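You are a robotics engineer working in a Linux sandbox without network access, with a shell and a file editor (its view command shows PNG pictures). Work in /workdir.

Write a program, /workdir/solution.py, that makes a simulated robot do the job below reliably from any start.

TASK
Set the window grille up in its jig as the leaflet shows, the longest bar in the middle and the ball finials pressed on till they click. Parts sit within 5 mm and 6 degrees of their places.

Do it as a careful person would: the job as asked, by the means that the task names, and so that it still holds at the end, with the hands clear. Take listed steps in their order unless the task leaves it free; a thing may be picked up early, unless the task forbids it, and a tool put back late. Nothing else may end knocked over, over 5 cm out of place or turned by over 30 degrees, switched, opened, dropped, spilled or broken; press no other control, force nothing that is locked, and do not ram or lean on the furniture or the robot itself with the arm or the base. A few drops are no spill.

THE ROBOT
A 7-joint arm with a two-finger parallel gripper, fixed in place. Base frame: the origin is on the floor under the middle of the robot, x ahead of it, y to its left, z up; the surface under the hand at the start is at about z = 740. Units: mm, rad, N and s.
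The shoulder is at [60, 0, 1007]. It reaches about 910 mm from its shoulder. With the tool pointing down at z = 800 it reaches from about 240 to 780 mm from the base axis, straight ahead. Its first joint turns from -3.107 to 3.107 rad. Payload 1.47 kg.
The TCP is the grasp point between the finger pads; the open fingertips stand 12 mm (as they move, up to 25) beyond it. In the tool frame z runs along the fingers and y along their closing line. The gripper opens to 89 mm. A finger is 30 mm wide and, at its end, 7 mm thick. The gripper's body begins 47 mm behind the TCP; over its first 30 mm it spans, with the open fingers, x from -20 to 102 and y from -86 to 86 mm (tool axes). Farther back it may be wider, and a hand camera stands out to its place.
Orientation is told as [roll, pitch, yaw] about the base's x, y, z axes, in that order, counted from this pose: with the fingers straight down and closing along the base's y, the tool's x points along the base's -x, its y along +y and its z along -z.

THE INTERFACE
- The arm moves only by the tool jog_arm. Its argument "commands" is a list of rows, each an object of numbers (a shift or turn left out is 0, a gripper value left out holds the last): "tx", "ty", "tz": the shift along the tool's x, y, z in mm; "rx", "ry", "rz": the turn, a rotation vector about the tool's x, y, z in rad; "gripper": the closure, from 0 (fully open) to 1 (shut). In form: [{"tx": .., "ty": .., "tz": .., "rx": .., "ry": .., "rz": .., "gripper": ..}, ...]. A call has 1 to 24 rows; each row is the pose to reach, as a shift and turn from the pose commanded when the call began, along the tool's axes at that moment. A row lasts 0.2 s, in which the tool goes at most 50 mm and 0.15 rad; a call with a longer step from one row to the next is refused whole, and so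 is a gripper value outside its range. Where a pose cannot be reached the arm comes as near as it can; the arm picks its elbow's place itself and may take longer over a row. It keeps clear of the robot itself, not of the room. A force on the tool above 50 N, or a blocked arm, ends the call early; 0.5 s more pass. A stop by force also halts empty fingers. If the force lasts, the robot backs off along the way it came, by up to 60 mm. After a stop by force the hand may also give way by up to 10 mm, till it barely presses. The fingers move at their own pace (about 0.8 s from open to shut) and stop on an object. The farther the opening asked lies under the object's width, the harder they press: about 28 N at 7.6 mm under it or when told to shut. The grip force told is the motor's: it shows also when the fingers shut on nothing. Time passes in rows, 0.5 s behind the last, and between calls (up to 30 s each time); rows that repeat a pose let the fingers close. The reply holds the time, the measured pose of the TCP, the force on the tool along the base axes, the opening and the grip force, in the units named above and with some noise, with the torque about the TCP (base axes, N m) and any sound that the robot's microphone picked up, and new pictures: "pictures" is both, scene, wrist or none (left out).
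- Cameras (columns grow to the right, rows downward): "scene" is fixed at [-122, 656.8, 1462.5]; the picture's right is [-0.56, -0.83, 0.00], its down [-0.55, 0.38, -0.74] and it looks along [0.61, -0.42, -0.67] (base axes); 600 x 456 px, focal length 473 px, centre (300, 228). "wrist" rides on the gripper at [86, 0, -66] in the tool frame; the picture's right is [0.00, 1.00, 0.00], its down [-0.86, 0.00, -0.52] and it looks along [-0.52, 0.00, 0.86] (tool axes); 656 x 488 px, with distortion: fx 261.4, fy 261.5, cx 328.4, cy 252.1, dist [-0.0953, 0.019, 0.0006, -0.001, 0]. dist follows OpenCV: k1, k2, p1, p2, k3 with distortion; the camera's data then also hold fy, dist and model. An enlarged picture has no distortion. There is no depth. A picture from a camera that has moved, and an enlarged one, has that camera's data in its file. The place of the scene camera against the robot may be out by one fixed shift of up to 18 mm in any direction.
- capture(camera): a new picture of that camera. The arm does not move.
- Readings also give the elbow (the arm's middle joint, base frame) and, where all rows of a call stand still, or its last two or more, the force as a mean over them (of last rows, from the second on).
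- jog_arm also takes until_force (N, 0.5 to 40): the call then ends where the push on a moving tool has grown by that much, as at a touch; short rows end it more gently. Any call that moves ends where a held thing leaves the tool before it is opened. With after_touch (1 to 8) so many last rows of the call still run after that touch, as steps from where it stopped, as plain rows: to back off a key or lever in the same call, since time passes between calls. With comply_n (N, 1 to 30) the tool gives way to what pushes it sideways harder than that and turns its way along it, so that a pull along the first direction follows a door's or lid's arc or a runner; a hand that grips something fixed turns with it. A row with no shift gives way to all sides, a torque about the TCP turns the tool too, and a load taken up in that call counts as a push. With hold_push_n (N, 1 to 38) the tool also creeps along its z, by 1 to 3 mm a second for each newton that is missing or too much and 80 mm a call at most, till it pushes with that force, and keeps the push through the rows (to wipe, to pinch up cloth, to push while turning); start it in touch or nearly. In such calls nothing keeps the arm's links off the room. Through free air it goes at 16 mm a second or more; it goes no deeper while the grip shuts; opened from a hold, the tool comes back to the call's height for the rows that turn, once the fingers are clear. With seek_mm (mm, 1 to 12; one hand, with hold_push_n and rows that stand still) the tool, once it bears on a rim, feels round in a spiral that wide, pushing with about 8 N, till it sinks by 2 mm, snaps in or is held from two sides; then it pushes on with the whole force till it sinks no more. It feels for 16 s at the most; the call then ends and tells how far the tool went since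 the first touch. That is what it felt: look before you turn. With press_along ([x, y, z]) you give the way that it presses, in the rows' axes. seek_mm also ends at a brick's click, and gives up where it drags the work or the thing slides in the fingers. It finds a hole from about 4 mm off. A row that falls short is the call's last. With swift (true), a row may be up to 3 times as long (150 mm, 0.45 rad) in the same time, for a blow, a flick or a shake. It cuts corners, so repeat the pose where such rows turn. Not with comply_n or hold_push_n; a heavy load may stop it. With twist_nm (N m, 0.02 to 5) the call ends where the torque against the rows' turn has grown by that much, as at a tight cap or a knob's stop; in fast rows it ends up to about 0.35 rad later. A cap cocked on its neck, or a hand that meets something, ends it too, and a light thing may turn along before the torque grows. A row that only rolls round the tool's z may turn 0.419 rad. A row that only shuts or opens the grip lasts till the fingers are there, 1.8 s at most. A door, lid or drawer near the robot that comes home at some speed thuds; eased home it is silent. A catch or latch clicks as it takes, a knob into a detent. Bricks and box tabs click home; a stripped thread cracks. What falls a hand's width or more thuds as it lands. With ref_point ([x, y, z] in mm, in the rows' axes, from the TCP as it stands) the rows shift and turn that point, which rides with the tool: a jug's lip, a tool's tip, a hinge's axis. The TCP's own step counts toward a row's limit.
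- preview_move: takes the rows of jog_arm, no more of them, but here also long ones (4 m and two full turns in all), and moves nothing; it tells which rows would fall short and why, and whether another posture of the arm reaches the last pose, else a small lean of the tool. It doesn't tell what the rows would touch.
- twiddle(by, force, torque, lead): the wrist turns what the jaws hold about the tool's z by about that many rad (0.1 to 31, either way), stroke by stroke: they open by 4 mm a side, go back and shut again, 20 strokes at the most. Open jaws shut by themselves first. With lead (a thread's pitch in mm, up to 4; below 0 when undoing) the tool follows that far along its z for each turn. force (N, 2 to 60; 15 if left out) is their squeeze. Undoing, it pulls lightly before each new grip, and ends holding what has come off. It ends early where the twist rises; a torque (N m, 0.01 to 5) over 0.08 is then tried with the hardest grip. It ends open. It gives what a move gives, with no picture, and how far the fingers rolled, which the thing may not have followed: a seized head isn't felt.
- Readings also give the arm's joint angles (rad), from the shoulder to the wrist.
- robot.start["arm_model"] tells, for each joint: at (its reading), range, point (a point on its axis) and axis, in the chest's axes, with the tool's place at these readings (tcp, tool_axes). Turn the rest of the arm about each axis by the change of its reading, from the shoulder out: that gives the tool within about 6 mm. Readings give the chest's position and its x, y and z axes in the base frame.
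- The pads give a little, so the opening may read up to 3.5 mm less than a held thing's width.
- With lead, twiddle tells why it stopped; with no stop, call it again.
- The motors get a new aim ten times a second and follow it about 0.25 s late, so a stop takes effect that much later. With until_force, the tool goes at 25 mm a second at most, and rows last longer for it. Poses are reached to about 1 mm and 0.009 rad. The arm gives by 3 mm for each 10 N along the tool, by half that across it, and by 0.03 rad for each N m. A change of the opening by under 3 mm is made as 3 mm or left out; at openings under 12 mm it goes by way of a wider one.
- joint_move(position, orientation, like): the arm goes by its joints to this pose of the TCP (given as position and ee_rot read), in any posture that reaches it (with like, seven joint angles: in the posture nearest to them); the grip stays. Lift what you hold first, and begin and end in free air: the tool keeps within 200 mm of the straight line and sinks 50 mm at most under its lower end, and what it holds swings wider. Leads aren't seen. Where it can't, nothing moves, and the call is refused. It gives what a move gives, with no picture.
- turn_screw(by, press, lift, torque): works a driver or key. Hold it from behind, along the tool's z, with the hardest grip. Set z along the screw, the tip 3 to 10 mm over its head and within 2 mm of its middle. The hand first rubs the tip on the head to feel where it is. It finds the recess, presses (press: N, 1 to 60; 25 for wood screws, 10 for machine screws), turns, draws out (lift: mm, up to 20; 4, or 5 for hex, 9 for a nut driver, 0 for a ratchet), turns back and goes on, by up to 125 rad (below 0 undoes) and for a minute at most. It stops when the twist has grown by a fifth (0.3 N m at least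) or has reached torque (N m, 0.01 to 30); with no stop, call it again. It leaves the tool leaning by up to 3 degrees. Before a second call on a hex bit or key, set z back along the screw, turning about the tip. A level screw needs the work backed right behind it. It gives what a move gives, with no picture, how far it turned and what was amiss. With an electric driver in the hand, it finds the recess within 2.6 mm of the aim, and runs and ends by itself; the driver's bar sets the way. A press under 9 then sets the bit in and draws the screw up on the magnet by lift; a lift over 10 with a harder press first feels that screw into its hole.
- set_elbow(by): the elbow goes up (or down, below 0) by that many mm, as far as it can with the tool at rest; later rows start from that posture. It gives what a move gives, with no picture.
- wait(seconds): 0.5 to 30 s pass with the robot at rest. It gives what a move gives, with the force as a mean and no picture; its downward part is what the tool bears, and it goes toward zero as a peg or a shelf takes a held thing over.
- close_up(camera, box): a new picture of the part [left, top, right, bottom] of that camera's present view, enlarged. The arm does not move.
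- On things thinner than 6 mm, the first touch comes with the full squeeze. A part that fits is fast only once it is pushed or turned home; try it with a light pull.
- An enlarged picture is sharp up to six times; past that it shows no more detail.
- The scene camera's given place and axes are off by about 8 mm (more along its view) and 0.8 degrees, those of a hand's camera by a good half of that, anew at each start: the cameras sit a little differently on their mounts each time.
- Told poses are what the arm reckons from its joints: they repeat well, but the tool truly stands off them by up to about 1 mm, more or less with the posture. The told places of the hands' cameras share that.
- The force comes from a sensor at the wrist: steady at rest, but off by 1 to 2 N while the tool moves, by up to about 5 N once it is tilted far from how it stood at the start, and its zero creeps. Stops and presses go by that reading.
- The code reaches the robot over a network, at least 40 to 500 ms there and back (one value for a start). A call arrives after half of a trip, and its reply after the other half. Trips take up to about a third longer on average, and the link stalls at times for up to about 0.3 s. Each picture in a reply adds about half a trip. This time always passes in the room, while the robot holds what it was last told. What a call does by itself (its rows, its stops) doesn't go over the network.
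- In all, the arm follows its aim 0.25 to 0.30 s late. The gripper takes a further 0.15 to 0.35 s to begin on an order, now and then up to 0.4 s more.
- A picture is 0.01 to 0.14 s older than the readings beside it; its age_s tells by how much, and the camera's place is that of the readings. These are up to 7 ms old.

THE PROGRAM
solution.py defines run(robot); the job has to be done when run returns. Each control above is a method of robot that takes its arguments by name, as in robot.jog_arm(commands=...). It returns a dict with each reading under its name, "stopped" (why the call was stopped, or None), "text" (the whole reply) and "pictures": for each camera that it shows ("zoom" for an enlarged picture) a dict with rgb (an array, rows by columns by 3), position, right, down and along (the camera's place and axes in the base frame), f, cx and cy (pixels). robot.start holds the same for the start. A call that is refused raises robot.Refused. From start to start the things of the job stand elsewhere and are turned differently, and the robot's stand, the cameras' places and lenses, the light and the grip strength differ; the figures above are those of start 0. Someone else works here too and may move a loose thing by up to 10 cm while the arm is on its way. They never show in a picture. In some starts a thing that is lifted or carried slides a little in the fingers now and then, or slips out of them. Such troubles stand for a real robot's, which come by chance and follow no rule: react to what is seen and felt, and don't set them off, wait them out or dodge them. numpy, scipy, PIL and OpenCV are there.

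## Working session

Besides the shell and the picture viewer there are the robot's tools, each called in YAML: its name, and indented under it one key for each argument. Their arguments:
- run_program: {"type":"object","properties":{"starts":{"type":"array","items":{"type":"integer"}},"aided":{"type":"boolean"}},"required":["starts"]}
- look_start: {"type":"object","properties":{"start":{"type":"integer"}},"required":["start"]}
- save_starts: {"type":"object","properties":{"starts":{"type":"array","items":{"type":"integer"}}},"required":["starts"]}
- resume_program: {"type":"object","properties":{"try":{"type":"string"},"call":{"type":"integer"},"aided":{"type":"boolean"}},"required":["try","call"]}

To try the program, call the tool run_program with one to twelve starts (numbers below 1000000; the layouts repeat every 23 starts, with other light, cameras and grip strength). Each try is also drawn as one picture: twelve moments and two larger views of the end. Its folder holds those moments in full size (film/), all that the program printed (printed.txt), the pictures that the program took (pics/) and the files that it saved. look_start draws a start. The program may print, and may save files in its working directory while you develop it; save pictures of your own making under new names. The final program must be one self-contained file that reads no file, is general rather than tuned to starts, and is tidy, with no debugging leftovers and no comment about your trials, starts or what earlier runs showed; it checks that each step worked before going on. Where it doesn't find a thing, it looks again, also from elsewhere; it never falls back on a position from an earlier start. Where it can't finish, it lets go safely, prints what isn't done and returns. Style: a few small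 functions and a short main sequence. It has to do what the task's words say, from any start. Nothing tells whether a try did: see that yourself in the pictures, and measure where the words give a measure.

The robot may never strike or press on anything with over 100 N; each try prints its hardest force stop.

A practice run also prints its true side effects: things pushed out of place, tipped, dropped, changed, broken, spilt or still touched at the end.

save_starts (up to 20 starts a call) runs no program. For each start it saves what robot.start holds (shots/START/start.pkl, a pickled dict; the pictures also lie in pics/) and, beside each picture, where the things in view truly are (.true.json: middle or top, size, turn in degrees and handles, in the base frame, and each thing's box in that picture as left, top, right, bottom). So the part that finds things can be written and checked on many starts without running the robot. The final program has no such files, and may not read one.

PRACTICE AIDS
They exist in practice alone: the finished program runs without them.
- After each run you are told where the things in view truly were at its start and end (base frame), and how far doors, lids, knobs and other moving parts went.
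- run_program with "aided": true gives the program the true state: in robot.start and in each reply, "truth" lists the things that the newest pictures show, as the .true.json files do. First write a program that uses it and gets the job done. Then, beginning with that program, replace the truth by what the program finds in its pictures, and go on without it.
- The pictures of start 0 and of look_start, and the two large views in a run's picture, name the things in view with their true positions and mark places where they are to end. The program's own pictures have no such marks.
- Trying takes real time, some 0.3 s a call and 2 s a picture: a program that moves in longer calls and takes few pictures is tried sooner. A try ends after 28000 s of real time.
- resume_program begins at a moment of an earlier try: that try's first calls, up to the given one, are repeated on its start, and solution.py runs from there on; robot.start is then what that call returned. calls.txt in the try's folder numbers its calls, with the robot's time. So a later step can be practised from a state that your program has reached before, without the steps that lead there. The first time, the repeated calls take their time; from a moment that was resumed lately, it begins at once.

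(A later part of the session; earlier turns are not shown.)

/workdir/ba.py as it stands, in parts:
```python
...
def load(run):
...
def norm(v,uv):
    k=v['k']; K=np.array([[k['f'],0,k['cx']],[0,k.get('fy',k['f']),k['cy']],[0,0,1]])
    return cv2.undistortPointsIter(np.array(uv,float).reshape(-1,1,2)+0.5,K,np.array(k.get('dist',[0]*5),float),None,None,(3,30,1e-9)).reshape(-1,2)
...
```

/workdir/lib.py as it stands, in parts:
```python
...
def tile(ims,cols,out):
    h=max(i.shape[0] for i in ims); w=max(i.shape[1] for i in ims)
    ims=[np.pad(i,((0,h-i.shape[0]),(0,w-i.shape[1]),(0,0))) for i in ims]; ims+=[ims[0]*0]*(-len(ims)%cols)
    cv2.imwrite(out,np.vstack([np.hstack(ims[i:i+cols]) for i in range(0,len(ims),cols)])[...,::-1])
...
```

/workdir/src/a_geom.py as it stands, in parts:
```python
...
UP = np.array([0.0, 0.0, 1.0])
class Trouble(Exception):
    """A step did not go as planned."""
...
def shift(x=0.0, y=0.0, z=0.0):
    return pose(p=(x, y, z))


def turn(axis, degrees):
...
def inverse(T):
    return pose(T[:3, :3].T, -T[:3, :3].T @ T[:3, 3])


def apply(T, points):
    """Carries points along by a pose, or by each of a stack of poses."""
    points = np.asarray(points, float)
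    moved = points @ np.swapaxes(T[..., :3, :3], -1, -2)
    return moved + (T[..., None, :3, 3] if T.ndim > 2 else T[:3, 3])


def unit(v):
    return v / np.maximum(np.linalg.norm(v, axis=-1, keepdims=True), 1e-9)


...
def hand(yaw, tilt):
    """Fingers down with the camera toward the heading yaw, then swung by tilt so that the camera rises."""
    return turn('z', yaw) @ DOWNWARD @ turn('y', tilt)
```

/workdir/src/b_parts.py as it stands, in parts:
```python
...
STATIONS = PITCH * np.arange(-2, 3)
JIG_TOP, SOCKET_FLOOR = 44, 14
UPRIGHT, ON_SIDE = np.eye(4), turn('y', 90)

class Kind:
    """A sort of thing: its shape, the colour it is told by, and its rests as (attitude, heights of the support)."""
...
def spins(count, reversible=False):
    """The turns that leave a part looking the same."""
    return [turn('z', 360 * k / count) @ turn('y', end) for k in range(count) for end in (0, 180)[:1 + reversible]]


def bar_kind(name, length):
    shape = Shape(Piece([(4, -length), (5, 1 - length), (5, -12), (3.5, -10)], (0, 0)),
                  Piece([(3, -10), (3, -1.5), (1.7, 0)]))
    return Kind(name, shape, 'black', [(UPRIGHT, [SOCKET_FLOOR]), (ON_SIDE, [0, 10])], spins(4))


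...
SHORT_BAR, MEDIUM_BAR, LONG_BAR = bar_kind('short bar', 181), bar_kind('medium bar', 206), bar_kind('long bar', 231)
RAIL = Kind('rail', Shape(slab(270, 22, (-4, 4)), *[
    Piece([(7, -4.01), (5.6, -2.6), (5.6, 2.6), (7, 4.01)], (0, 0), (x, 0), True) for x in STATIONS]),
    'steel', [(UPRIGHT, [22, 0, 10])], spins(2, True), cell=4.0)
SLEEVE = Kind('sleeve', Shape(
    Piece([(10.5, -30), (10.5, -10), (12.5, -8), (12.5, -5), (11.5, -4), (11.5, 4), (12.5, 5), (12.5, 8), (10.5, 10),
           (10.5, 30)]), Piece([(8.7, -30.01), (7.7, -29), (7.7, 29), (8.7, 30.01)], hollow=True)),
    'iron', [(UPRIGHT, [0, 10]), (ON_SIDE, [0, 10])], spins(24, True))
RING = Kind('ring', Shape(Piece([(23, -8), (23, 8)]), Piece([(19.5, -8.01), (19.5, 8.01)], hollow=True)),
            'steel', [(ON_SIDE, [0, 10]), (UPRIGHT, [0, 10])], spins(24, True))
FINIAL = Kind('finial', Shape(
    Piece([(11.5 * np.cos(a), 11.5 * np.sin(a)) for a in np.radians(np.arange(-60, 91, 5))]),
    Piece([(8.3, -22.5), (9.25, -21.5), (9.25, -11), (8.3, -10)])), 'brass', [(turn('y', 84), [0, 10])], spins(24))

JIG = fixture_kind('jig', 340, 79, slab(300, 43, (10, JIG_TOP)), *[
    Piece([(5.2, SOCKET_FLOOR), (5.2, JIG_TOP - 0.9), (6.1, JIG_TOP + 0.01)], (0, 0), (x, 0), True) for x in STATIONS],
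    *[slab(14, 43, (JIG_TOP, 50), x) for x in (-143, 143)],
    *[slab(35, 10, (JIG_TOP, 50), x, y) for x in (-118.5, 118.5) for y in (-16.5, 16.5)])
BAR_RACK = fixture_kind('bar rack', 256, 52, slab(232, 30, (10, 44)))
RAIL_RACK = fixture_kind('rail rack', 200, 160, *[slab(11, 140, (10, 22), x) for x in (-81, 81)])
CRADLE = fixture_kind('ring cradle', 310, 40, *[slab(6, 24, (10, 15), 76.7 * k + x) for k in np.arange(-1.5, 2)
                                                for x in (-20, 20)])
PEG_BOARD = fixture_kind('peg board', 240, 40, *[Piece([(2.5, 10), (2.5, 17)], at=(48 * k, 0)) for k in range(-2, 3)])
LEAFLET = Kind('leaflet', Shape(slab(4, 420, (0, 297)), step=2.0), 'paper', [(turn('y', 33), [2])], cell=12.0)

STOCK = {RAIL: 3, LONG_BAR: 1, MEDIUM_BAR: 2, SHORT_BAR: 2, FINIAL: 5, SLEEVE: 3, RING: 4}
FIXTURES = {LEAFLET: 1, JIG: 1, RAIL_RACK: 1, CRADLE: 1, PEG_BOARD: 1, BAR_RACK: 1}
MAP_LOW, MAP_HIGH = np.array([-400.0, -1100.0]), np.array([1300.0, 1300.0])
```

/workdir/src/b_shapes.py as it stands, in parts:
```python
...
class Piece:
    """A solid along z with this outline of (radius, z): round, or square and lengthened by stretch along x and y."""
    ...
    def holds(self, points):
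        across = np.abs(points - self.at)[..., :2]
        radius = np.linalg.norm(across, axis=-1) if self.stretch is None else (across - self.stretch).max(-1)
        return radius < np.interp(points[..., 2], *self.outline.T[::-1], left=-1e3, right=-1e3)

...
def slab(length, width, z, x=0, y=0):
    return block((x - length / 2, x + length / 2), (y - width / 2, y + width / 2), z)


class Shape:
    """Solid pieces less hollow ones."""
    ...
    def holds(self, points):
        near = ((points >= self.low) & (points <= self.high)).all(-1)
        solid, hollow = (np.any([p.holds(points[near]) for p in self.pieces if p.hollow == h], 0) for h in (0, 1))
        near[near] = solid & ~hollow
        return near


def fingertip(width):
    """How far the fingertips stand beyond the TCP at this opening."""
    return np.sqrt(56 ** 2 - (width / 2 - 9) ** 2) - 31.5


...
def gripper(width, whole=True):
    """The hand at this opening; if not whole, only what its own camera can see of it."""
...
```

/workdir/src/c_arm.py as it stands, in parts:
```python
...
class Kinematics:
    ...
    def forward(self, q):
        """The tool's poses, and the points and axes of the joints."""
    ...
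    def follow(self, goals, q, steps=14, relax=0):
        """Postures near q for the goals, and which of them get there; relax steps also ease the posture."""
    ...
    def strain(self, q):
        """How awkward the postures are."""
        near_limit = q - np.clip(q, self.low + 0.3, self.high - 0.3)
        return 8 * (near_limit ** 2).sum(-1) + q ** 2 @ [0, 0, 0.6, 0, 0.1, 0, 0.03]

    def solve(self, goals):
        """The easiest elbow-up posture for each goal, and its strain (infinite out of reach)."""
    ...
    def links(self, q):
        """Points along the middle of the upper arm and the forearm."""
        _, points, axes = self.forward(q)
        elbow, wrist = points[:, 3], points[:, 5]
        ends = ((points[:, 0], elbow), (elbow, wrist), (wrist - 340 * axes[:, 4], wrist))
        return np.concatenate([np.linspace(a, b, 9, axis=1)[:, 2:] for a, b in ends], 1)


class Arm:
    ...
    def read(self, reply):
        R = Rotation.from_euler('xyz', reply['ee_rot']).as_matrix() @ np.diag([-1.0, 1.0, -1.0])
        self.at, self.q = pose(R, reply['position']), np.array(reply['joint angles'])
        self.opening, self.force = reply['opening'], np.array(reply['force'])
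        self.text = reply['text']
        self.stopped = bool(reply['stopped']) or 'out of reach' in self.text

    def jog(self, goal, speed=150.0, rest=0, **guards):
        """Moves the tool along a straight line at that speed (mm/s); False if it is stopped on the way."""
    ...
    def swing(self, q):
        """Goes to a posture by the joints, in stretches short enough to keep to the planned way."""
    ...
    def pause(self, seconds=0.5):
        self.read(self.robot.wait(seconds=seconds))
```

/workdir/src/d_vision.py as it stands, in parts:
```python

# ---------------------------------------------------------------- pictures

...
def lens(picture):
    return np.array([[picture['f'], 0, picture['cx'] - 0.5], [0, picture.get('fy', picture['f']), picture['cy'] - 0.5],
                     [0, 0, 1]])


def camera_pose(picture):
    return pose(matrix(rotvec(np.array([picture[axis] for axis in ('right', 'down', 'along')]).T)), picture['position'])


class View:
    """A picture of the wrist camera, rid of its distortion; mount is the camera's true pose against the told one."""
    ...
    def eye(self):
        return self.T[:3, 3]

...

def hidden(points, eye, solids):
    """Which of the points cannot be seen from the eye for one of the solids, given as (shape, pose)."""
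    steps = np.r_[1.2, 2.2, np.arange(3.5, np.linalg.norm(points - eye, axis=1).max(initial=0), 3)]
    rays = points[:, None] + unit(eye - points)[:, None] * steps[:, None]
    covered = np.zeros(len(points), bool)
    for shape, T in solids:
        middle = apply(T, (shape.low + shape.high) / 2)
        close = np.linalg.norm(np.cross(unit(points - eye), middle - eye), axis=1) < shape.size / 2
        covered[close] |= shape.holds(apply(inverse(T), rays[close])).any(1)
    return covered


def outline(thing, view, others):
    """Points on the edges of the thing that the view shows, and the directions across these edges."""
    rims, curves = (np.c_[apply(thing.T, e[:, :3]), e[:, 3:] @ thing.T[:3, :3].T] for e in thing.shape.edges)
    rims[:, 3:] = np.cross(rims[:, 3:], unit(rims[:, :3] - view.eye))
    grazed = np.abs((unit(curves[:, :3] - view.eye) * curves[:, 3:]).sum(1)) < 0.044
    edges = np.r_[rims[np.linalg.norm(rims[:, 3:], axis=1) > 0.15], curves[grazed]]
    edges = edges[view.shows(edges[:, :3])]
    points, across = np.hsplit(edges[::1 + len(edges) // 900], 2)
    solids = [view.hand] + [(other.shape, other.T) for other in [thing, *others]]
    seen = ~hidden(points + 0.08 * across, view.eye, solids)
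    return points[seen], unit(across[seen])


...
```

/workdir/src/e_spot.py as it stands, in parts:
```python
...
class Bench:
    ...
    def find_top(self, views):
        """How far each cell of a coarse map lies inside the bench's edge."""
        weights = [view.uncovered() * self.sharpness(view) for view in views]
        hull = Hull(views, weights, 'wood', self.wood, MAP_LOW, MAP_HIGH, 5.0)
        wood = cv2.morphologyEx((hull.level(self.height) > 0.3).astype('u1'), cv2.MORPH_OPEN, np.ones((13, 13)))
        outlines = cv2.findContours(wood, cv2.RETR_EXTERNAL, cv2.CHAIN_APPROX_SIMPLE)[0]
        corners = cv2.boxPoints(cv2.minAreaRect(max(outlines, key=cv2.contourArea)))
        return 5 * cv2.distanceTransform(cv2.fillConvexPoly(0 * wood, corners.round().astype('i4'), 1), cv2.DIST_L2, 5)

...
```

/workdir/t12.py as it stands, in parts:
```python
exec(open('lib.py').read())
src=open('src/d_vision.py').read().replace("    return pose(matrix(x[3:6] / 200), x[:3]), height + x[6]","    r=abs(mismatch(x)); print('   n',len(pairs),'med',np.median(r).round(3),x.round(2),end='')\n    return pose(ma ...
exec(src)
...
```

```bash
cd /workdir && export OMP_NUM_THREADS=1 && python - <<'E'
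import re
p='src/d_vision.py'; s=open(p).read()
a=s.index('def hidden('); b=s.index('def outline(')
s=s[:a]+'''def hidden(points, eye, solids):
    """Which of the points cannot be seen from the eye for one of the solids, given as (shape, pose)."""
    covered, shares = np.zeros(len(points), bool), np.linspace(0.02, 0.99, 30) ** 1.5
    for shape, T in solids:
        start, way = apply(inverse(T), points), unit(eye - points) @ T[:3, :3] + 1e-9
        walls = (np.array([[shape.low], [shape.high]]) - start) / way
        near, far = walls.min(0).max(1).clip(1.2), walls.max(0).min(1).clip(None, np.linalg.norm(eye - points, axis=1))
        hit = (near < far) & ~covered
        if hit.any():
            steps = near[hit, None] + np.outer((far - near)[hit], shares)
            covered[hit] = shape.holds(start[hit, None] + way[hit, None] * steps[..., None]).any(1)
    return covered


'''+s[b:]
open(p,'w').write(s)

p='src/b_parts.py'; s=open(p).read()
s=s.replace('''def bar_kind(name, length):''','''class Grip:
    """A way to take a part that lies in this attitude: the pads close on the anchor and reach at most depth under it.

    The part then has the pose held in the hand; cost tells how little that grip is liked.
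    """

    def __init__(self, attitude, width, anchor, yaw, tilt, depth, cost=0.0, beyond=0.0):
        down, tip = -hand(yaw, tilt)[2, :3], fingertip(width)
        pad, corner = np.array([0, 0, tip - 12 + beyond]), np.array([15 * np.sign(down[0]), 0, tip])
        pad += max((corner - pad) @ down - depth, 0) * down
        self.held = inverse(shift(*anchor) @ hand(yaw, tilt) @ shift(*-pad)) @ attitude
        self.attitude, self.width, self.cost = attitude, width, cost + (tilt / 60) ** 2


def bar_kind(name, length):''')
s=s.replace('''    return Kind(name, shape, 'black', [(UPRIGHT, [SOCKET_FLOOR]), (ON_SIDE, [0, 10])], spins(4))''',
'''    grips = [Grip(UPRIGHT, 10, (0, 0, -26), 0, tilt, 30, max(tilt - 15, 0) / 20) for tilt in range(-60, 51, 10)]
    grips += [Grip(ON_SIDE, 10, (-60, 0, 0), yaw, tilt, 4) for yaw in (0, 180) for tilt in range(-50, 51, 10)]
    return Kind(name, shape, 'black', [(UPRIGHT, [SOCKET_FLOOR]), (ON_SIDE, [0, 10])], spins(4), grips)''')
a=s.index('RAIL = Kind'); b=s.index('JIG = fixture_kind')
s=s[:a]+'''RAIL = Kind(
    'rail', Shape(slab(270, 22, (-4, 4)), *[
        Piece([(7, -4.01), (5.6, -2.6), (5.6, 2.6), (7, 4.01)], (0, 0), (x, 0), True) for x in STATIONS]),
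    'steel', [(UPRIGHT, [22, 0, 10])], spins(2, True),
    [Grip(UPRIGHT, 22, (x, 0, 0), 0, tilt, depth, (x / 40) ** 2 * (9 + abs(tilt)) / depth / 2)
     for x in (0, -20, 20, -30, 30, -40, 40) for tilt in range(-40, 41, 5) for depth in (3, 9)], cell=4.0)
SLEEVE = Kind(
    'sleeve', Shape(Piece([(10.5, -30), (10.5, -10), (12.5, -8), (12.5, -5), (11.5, -4), (11.5, 4), (12.5, 5),
                           (12.5, 8), (10.5, 10), (10.5, 30)]),
                    Piece([(8.7, -30.01), (7.7, -29), (7.7, 29), (8.7, 30.01)], hollow=True)),
    'iron', [(UPRIGHT, [0, 10]), (ON_SIDE, [0, 10])], spins(24, True),
    [Grip(UPRIGHT, 21, (0, 0, 21), 0, tilt, 10) for tilt in (-55, -45, -38, -20, 0, 30, 55, 65)]
    + [Grip(ON_SIDE, 21, (x, 0, 0), 0, tilt, 9) for x in (-22, 22) for tilt in range(-50, 51, 10)])
RING = Kind(
    'ring', Shape(Piece([(23, -8), (23, 8)]), Piece([(19.5, -8.01), (19.5, 8.01)], hollow=True)),
    'steel', [(ON_SIDE, [0, 10]), (UPRIGHT, [0, 10])], spins(72, True),
    [Grip(ON_SIDE, 16, (0, 0, 0), 90, 0, 30, beyond=22)]
    + [Grip(UPRIGHT, 46, (0, 0, 0), 0, tilt, 6.5) for tilt in range(-60, 61, 15)])
FINIAL = Kind(
    'finial', Shape(Piece([(11.5 * np.cos(a), 11.5 * np.sin(a)) for a in np.radians(np.arange(-60, 91, 5))]),
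                    Piece([(8.3, -22.5), (9.25, -21.5), (9.25, -11), (8.3, -10)])),
    'brass', [(TOPPLED, [0, 10]), (UPRIGHT, [0])], spins(24),
    [Grip(TOPPLED, 23, (0, 0, 0), yaw, tilt, 10) for yaw in (0, 180) for tilt in range(-60, 61, 10)]
    + [Grip(UPRIGHT, 23, (0, 0, 0), 0, tilt, 12) for tilt in (-40, -20, 0, 20)])

'''+s[b:]
s=s.replace("UPRIGHT, ON_SIDE = np.eye(4), turn('y', 90)","UPRIGHT, ON_SIDE, TOPPLED = np.eye(4), turn('y', 90), turn('y', 84)")
a=s.index('STOCK = {'); b=s.index('MAP_LOW, MAP')
s=s[:a]+'''STOCK = {LEAFLET: 1, LONG_BAR: 1, MEDIUM_BAR: 2, SHORT_BAR: 2, FINIAL: 5, RAIL: 3, RING: 4, SLEEVE: 3,
         JIG: 1, RAIL_RACK: 1, CRADLE: 1, PEG_BOARD: 1, BAR_RACK: 1}
'''+s[b:]
open(p,'w').write(s)
E
cat > src/f_plan.py <<'E'


# ---------------------------------------------------------------- keeping clear of things

class Terrain:
    """The heights of all that stands in the way, widened by margins of 1.5, 3, 6, 12 and 24 mm."""

    def __init__(self, things, height):
        tops, levels = np.zeros(((MAP_HIGH - MAP_LOW) / 1.5).astype(int), 'f4'), []
        self.last = np.array(tops.shape) - 1
        for thing in things:
            points = apply(thing.T, thing.shape.skin)
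            np.maximum.at(tops, self.cells(points), points[:, 2].astype('f4'))
        for step in range(1, 17):
            tops = cv2.dilate(tops, cv2.getStructuringElement((cv2.MORPH_CROSS, cv2.MORPH_RECT)[step % 2], (3, 3)))
            if step in (1, 2, 4, 8, 16):
                levels.append(np.maximum(tops + 0.6 * step, height + 0.6))
        self.levels = np.dstack(levels)

    def cells(self, points):
        return tuple(np.moveaxis(np.clip(np.round((points[..., :2] - MAP_LOW) / 1.5), 0, self.last).astype(int), -1, 0))

    def depths(self, points):
        """How far each point lies under each of the levels."""
        return self.levels[self.cells(points)] - points[..., 2:]

    def headroom(self, points):
        """How far the points have to rise before they can travel."""
        return max(self.depths(points)[..., 3].max() + 12, 0)

    def crowding(self, points):
        """How hemmed in the points are: infinitely, if they would hit something."""
        counts = (self.depths(points) > 0).sum(0)
        return np.inf if counts[0] else np.sqrt(counts[1:]) @ [0.5, 0.12, 0.04, 0.015]


@functools.cache
def hand_points(width, held_width):
    """Points on the hand as its fingers close from one width to the other."""
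    body, fingers = gripper(width).skin, gripper(held_width).skin
    return np.r_[body[body[:, 2] > -78], body[body[:, 2] <= -78][::4], fingers[fingers[:, 2] > -5]]


class Pilot(Arm):
    """An arm that finds its own way; load holds points on the carried part, in the tool's frame."""

    def __init__(self, robot):
        super().__init__(robot)
        self.load, self.wrist = np.zeros((0, 3)), robot.start['pictures']['wrist']
        self.camera = inverse(self.at) @ camera_pose(self.wrist)

    @property
    def points(self):
        return np.r_[hand_points(round(self.opening), round(self.opening)), self.load]

    def apart(self, points):
        """Whether the points keep away from the robot's own column."""
        return np.linalg.norm(points[..., :2] - self.kin.shoulder[:2], axis=-1).min() > 110

    def links_free(self, q, terrain):
        around = np.array([[0, 0, -60], [40, 0, -40], [-40, 0, -40], [0, 40, -40], [0, -40, -40]])
        return terrain.depths(self.kin.links(q)[:, :, None] + around)[..., 4].max((1, 2)) < 0

    def rate(self, poses, points, terrain, rise=0.0):
        """The posture for each pose of the tool, and the cost of getting there from at least rise mm above."""
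        costs, highs, postures = np.full(len(poses), np.inf), np.array(poses), np.zeros((len(poses), 7))
        for k, T in enumerate(poses):
            if T[2, 2] < -0.25 and self.apart(spots := apply(T, points)):
                costs[k] = terrain.crowding(spots)
                highs[k, 2, 3] += max(rise, terrain.headroom(spots))
        free = np.isfinite(costs)
        if free.any():
            postures[free], strain = self.kin.solve(np.array(poses)[free])
            above, reached = self.kin.follow(highs[free], postures[free])
            reached &= self.links_free(postures[free], terrain)
            costs[free] += np.where(reached, np.maximum(strain, self.kin.strain(above)), np.inf)
        return postures, costs

    def passable(self, a, b, terrain):
        postures = np.linspace(a, b, int(np.abs(a - b).max() / 0.02) + 2)
        points = apply(self.kin.forward(postures)[0], self.points[::3])
        return terrain.depths(points)[..., 3].max() < 0 and self.apart(points) and self.links_free(postures, terrain).all()

    def detours(self, q, terrain):
        """Postures higher up and nearer in that can be reached from q."""
        T = self.kin.forward(q[None])[0][0]
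        inward = unit((self.kin.shoulder - T[:3, 3]) * [1, 1, 0])
        goals = np.array([shift(*UP * up + inward * pull) @ T for up in (0, 40, 90, 160, 240, 330, 430)
                          for pull in (0, 80, 200, -100)])
        postures, reached = self.kin.follow(goals, np.tile(q, (len(goals), 1)), 8, 10)
        return [q] + [posture for posture in postures[reached] if self.passable(q, posture, terrain)]

    def rise(self, terrain, least=0.0):
        """Lifts the tool straight up until it is clear of everything."""
        lift = max(terrain.headroom(apply(self.at, self.points)), least)
        if lift > 2 and not self.jog(shift(z=lift) @ self.aim, 100):
            raise Trouble('the hand was stopped on its way up')

    def go(self, T, q, terrain):
        """Takes the tool to a pose, in a posture like q, over the top of all that is in between."""
        self.rise(terrain)
        high = shift(z=terrain.headroom(apply(T, self.points))) @ T
        end = self.kin.follow(high[None], q[None])[0][0]
        ways = [[self.q, end]]
        if not self.passable(self.q, end, terrain):
            ways = [[self.q, a, b, end] for a in self.detours(self.q, terrain) for b in self.detours(end, terrain)]
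            ways.sort(key=lambda way: np.linalg.norm(np.diff(way, axis=0), axis=1).sum())
            ways = (way for way in ways if self.passable(way[1], way[2], terrain))
        way = next(iter(ways), None)
        if way is None:
            raise Trouble('there is no free way for the arm')
        for posture in way[1:]:
            if np.abs(posture - self.q).max() > 0.015:
                self.swing(posture)
        if not self.jog(T, 100):
            raise Trouble('the hand was stopped on its way down')

    def face(self, point, sight, distance, terrain):
        """Brings the camera to look at a point from about that far, as nearly along sight as it can."""
        poses = np.array([hand(yaw, tilt) for yaw in range(0, 360, 15) for tilt in range(-45, 61, 15)] * 3)
        cameras, extra = poses @ self.camera, np.repeat([0, 50, 120], len(poses) // 3)
        sights = cameras[:, :3, :3] @ unit(np.array([0, -0.15, 1]))
        poses[:, :3, 3] = point - sights * (distance + extra[:, None]) - cameras[:, :3, 3]
        wishes = 6 * np.linalg.norm(sights - unit(sight), axis=1) + extra / 80
        best = wishes.argsort()[:90]
        postures, costs = self.rate(poses[best], np.r_[self.points, self.points - [0, 0, -15]], terrain)
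        k = np.argmin(costs + wishes[best])
        if not np.isfinite(costs[k]):
            raise Trouble('there is nowhere to look from')
        self.go(poses[best][k], postures[k], terrain)

    def view(self, mount=np.eye(4), points=None):
        """A picture of the wrist camera, enlarged round the points if there are any."""
        self.pause()
        if points is None:
            return View(self.robot.capture(camera='wrist')['pictures']['wrist'], self.at, self.opening, mount)
        seen = apply(inverse(self.at @ self.camera @ mount), points)
        seen = np.c_[np.clip(seen[:, :2] / seen[:, 2:].clip(1), -1.4, 1.4), np.ones(len(seen))]
        pixels = cv2.projectPoints(seen, np.zeros(3), np.zeros(3), lens(self.wrist), np.array(self.wrist['dist']))[0][:, 0]
        size = np.array(self.wrist['rgb'].shape[1::-1])
        half = size / 2 * np.clip(((np.ptp(pixels, axis=0) + 40) / size).max(), 0.17, 0.8)
        middle = np.clip((pixels.min(0) + pixels.max(0)) / 2, half, size - half)
        box = np.r_[middle - half, middle + half].round().astype(int).tolist()
        return View(self.robot.close_up(camera='wrist', box=box)['pictures']['zoom'], self.at, self.opening, mount)
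E
cat > dev_survey.py <<'E'

import pickle, time, os
def run(robot):
    arm=Pilot(robot); out=[]; print(os.cpu_count(), os.uname().nodename, os.getcwd())
    tr=[t for t in robot.start['truth'] if t['name']=='long square bar'][0]
    a=np.radians(tr['yaw']+90); v=np.array([np.cos(a),np.sin(a),0]); u=np.array([-v[1],v[0],0])
    J=np.array(tr['centre'])-421*u-95*v; J[2]=740; az=np.degrees(a)
    sky=Terrain([],1005)
    def view(az,r,z,yaw,tilt):
        T=shift(*arm.kin.shoulder[:2])@turn('z',az)@shift(r,0,z)@hand(yaw,tilt)
        q,c=arm.rate([T],arm.points,sky)
        if not np.isfinite(c[0]): print('cannot',az,r,z,yaw,tilt); return
        arm.go(T,q[0],sky); arm.pause()
        r=robot.capture(camera='wrist'); out.append(dict(at=arm.at,q=arm.q,pic=r['pictures']['wrist'],truth=r.get('truth')))
    for a in (-45,0,45,90): view(a,360,1220,0,42)
    for k,a in enumerate(np.linspace(az+60,az-60,11)):
        view(a,*[(370,1060,65,15),(540,1060,-35,30),(370,1060,-65,15),(540,1060,35,30)][k%4])
    pickle.dump(dict(start=robot.start,views=out,J=J,az=az),open('survey.pkl','wb'))
E
cat src/a_geom.py src/b_shapes.py src/b_parts.py src/c_arm.py src/d_vision.py src/e_spot.py src/f_plan.py dev_survey.py > solution.py; python - <<'E'
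exec(open('lib.py').read())
class R: pass
r=R(); r.start=pickle.load(open('runs/009_start4/survey.pkl','rb'))['start']
arm=Pilot(r); t=time.time(); sky=Terrain([],1005); print(time.time()-t)
for a in [(360,1220,0,42),(370,1060,65,15),(540,1060,-35,30)]:
    T=shift(*arm.kin.shoulder[:2])@shift(a[0],0,a[1])@hand(*a[2:]); print(arm.rate([T],arm.points,sky), (T@arm.camera)[:3,2:].T)
E
```

```text
0.09184622764587402
(array([[ 0.  , -0.88,  0.  ,  2.33, -0.  ,  0.96,  0.  ]]), array([inf])) [[   0.19    0.     -0.98]
 [ 440.3     0.3  1326.91]]
(array([[-0.1 , -0.45, -0.04,  2.24,  0.24,  1.28, -1.33]]), array([0.06])) [[  -0.12   -0.25   -0.96]
 [ 457.82   60.59 1146.  ]]
(array([[ 0.1 , -0.09,  0.01,  2.03, -0.45,  0.85,  0.96]]), array([0.05])) [[  -0.02    0.01   -1.  ]
 [ 634.63  -23.95 1160.33]]
```

```bash
cd /workdir && export OMP_NUM_THREADS=1 && python - <<'E'
p='src/c_arm.py'; s=open(p).read()
s=s.replace('''"""Points along the middle of the upper arm and the forearm."""''','''"""Points along the middle of the forearm."""''')
s=s.replace('''        ends = ((points[:, 0], elbow), (elbow, wrist), (wrist - 340 * axes[:, 4], wrist))
        return np.concatenate([np.linspace(a, b, 9, axis=1)[:, 2:] for a, b in ends], 1)''','''        return np.concatenate([np.linspace(a, wrist, 9, axis=1) for a in (elbow, wrist - 340 * axes[:, 4])], 1)''')
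open(p,'w').write(s)
E
cat src/a_geom.py src/b_shapes.py src/b_parts.py src/c_arm.py src/d_vision.py src/e_spot.py src/f_plan.py dev_survey.py > solution.py
```

```text
(no output)
```

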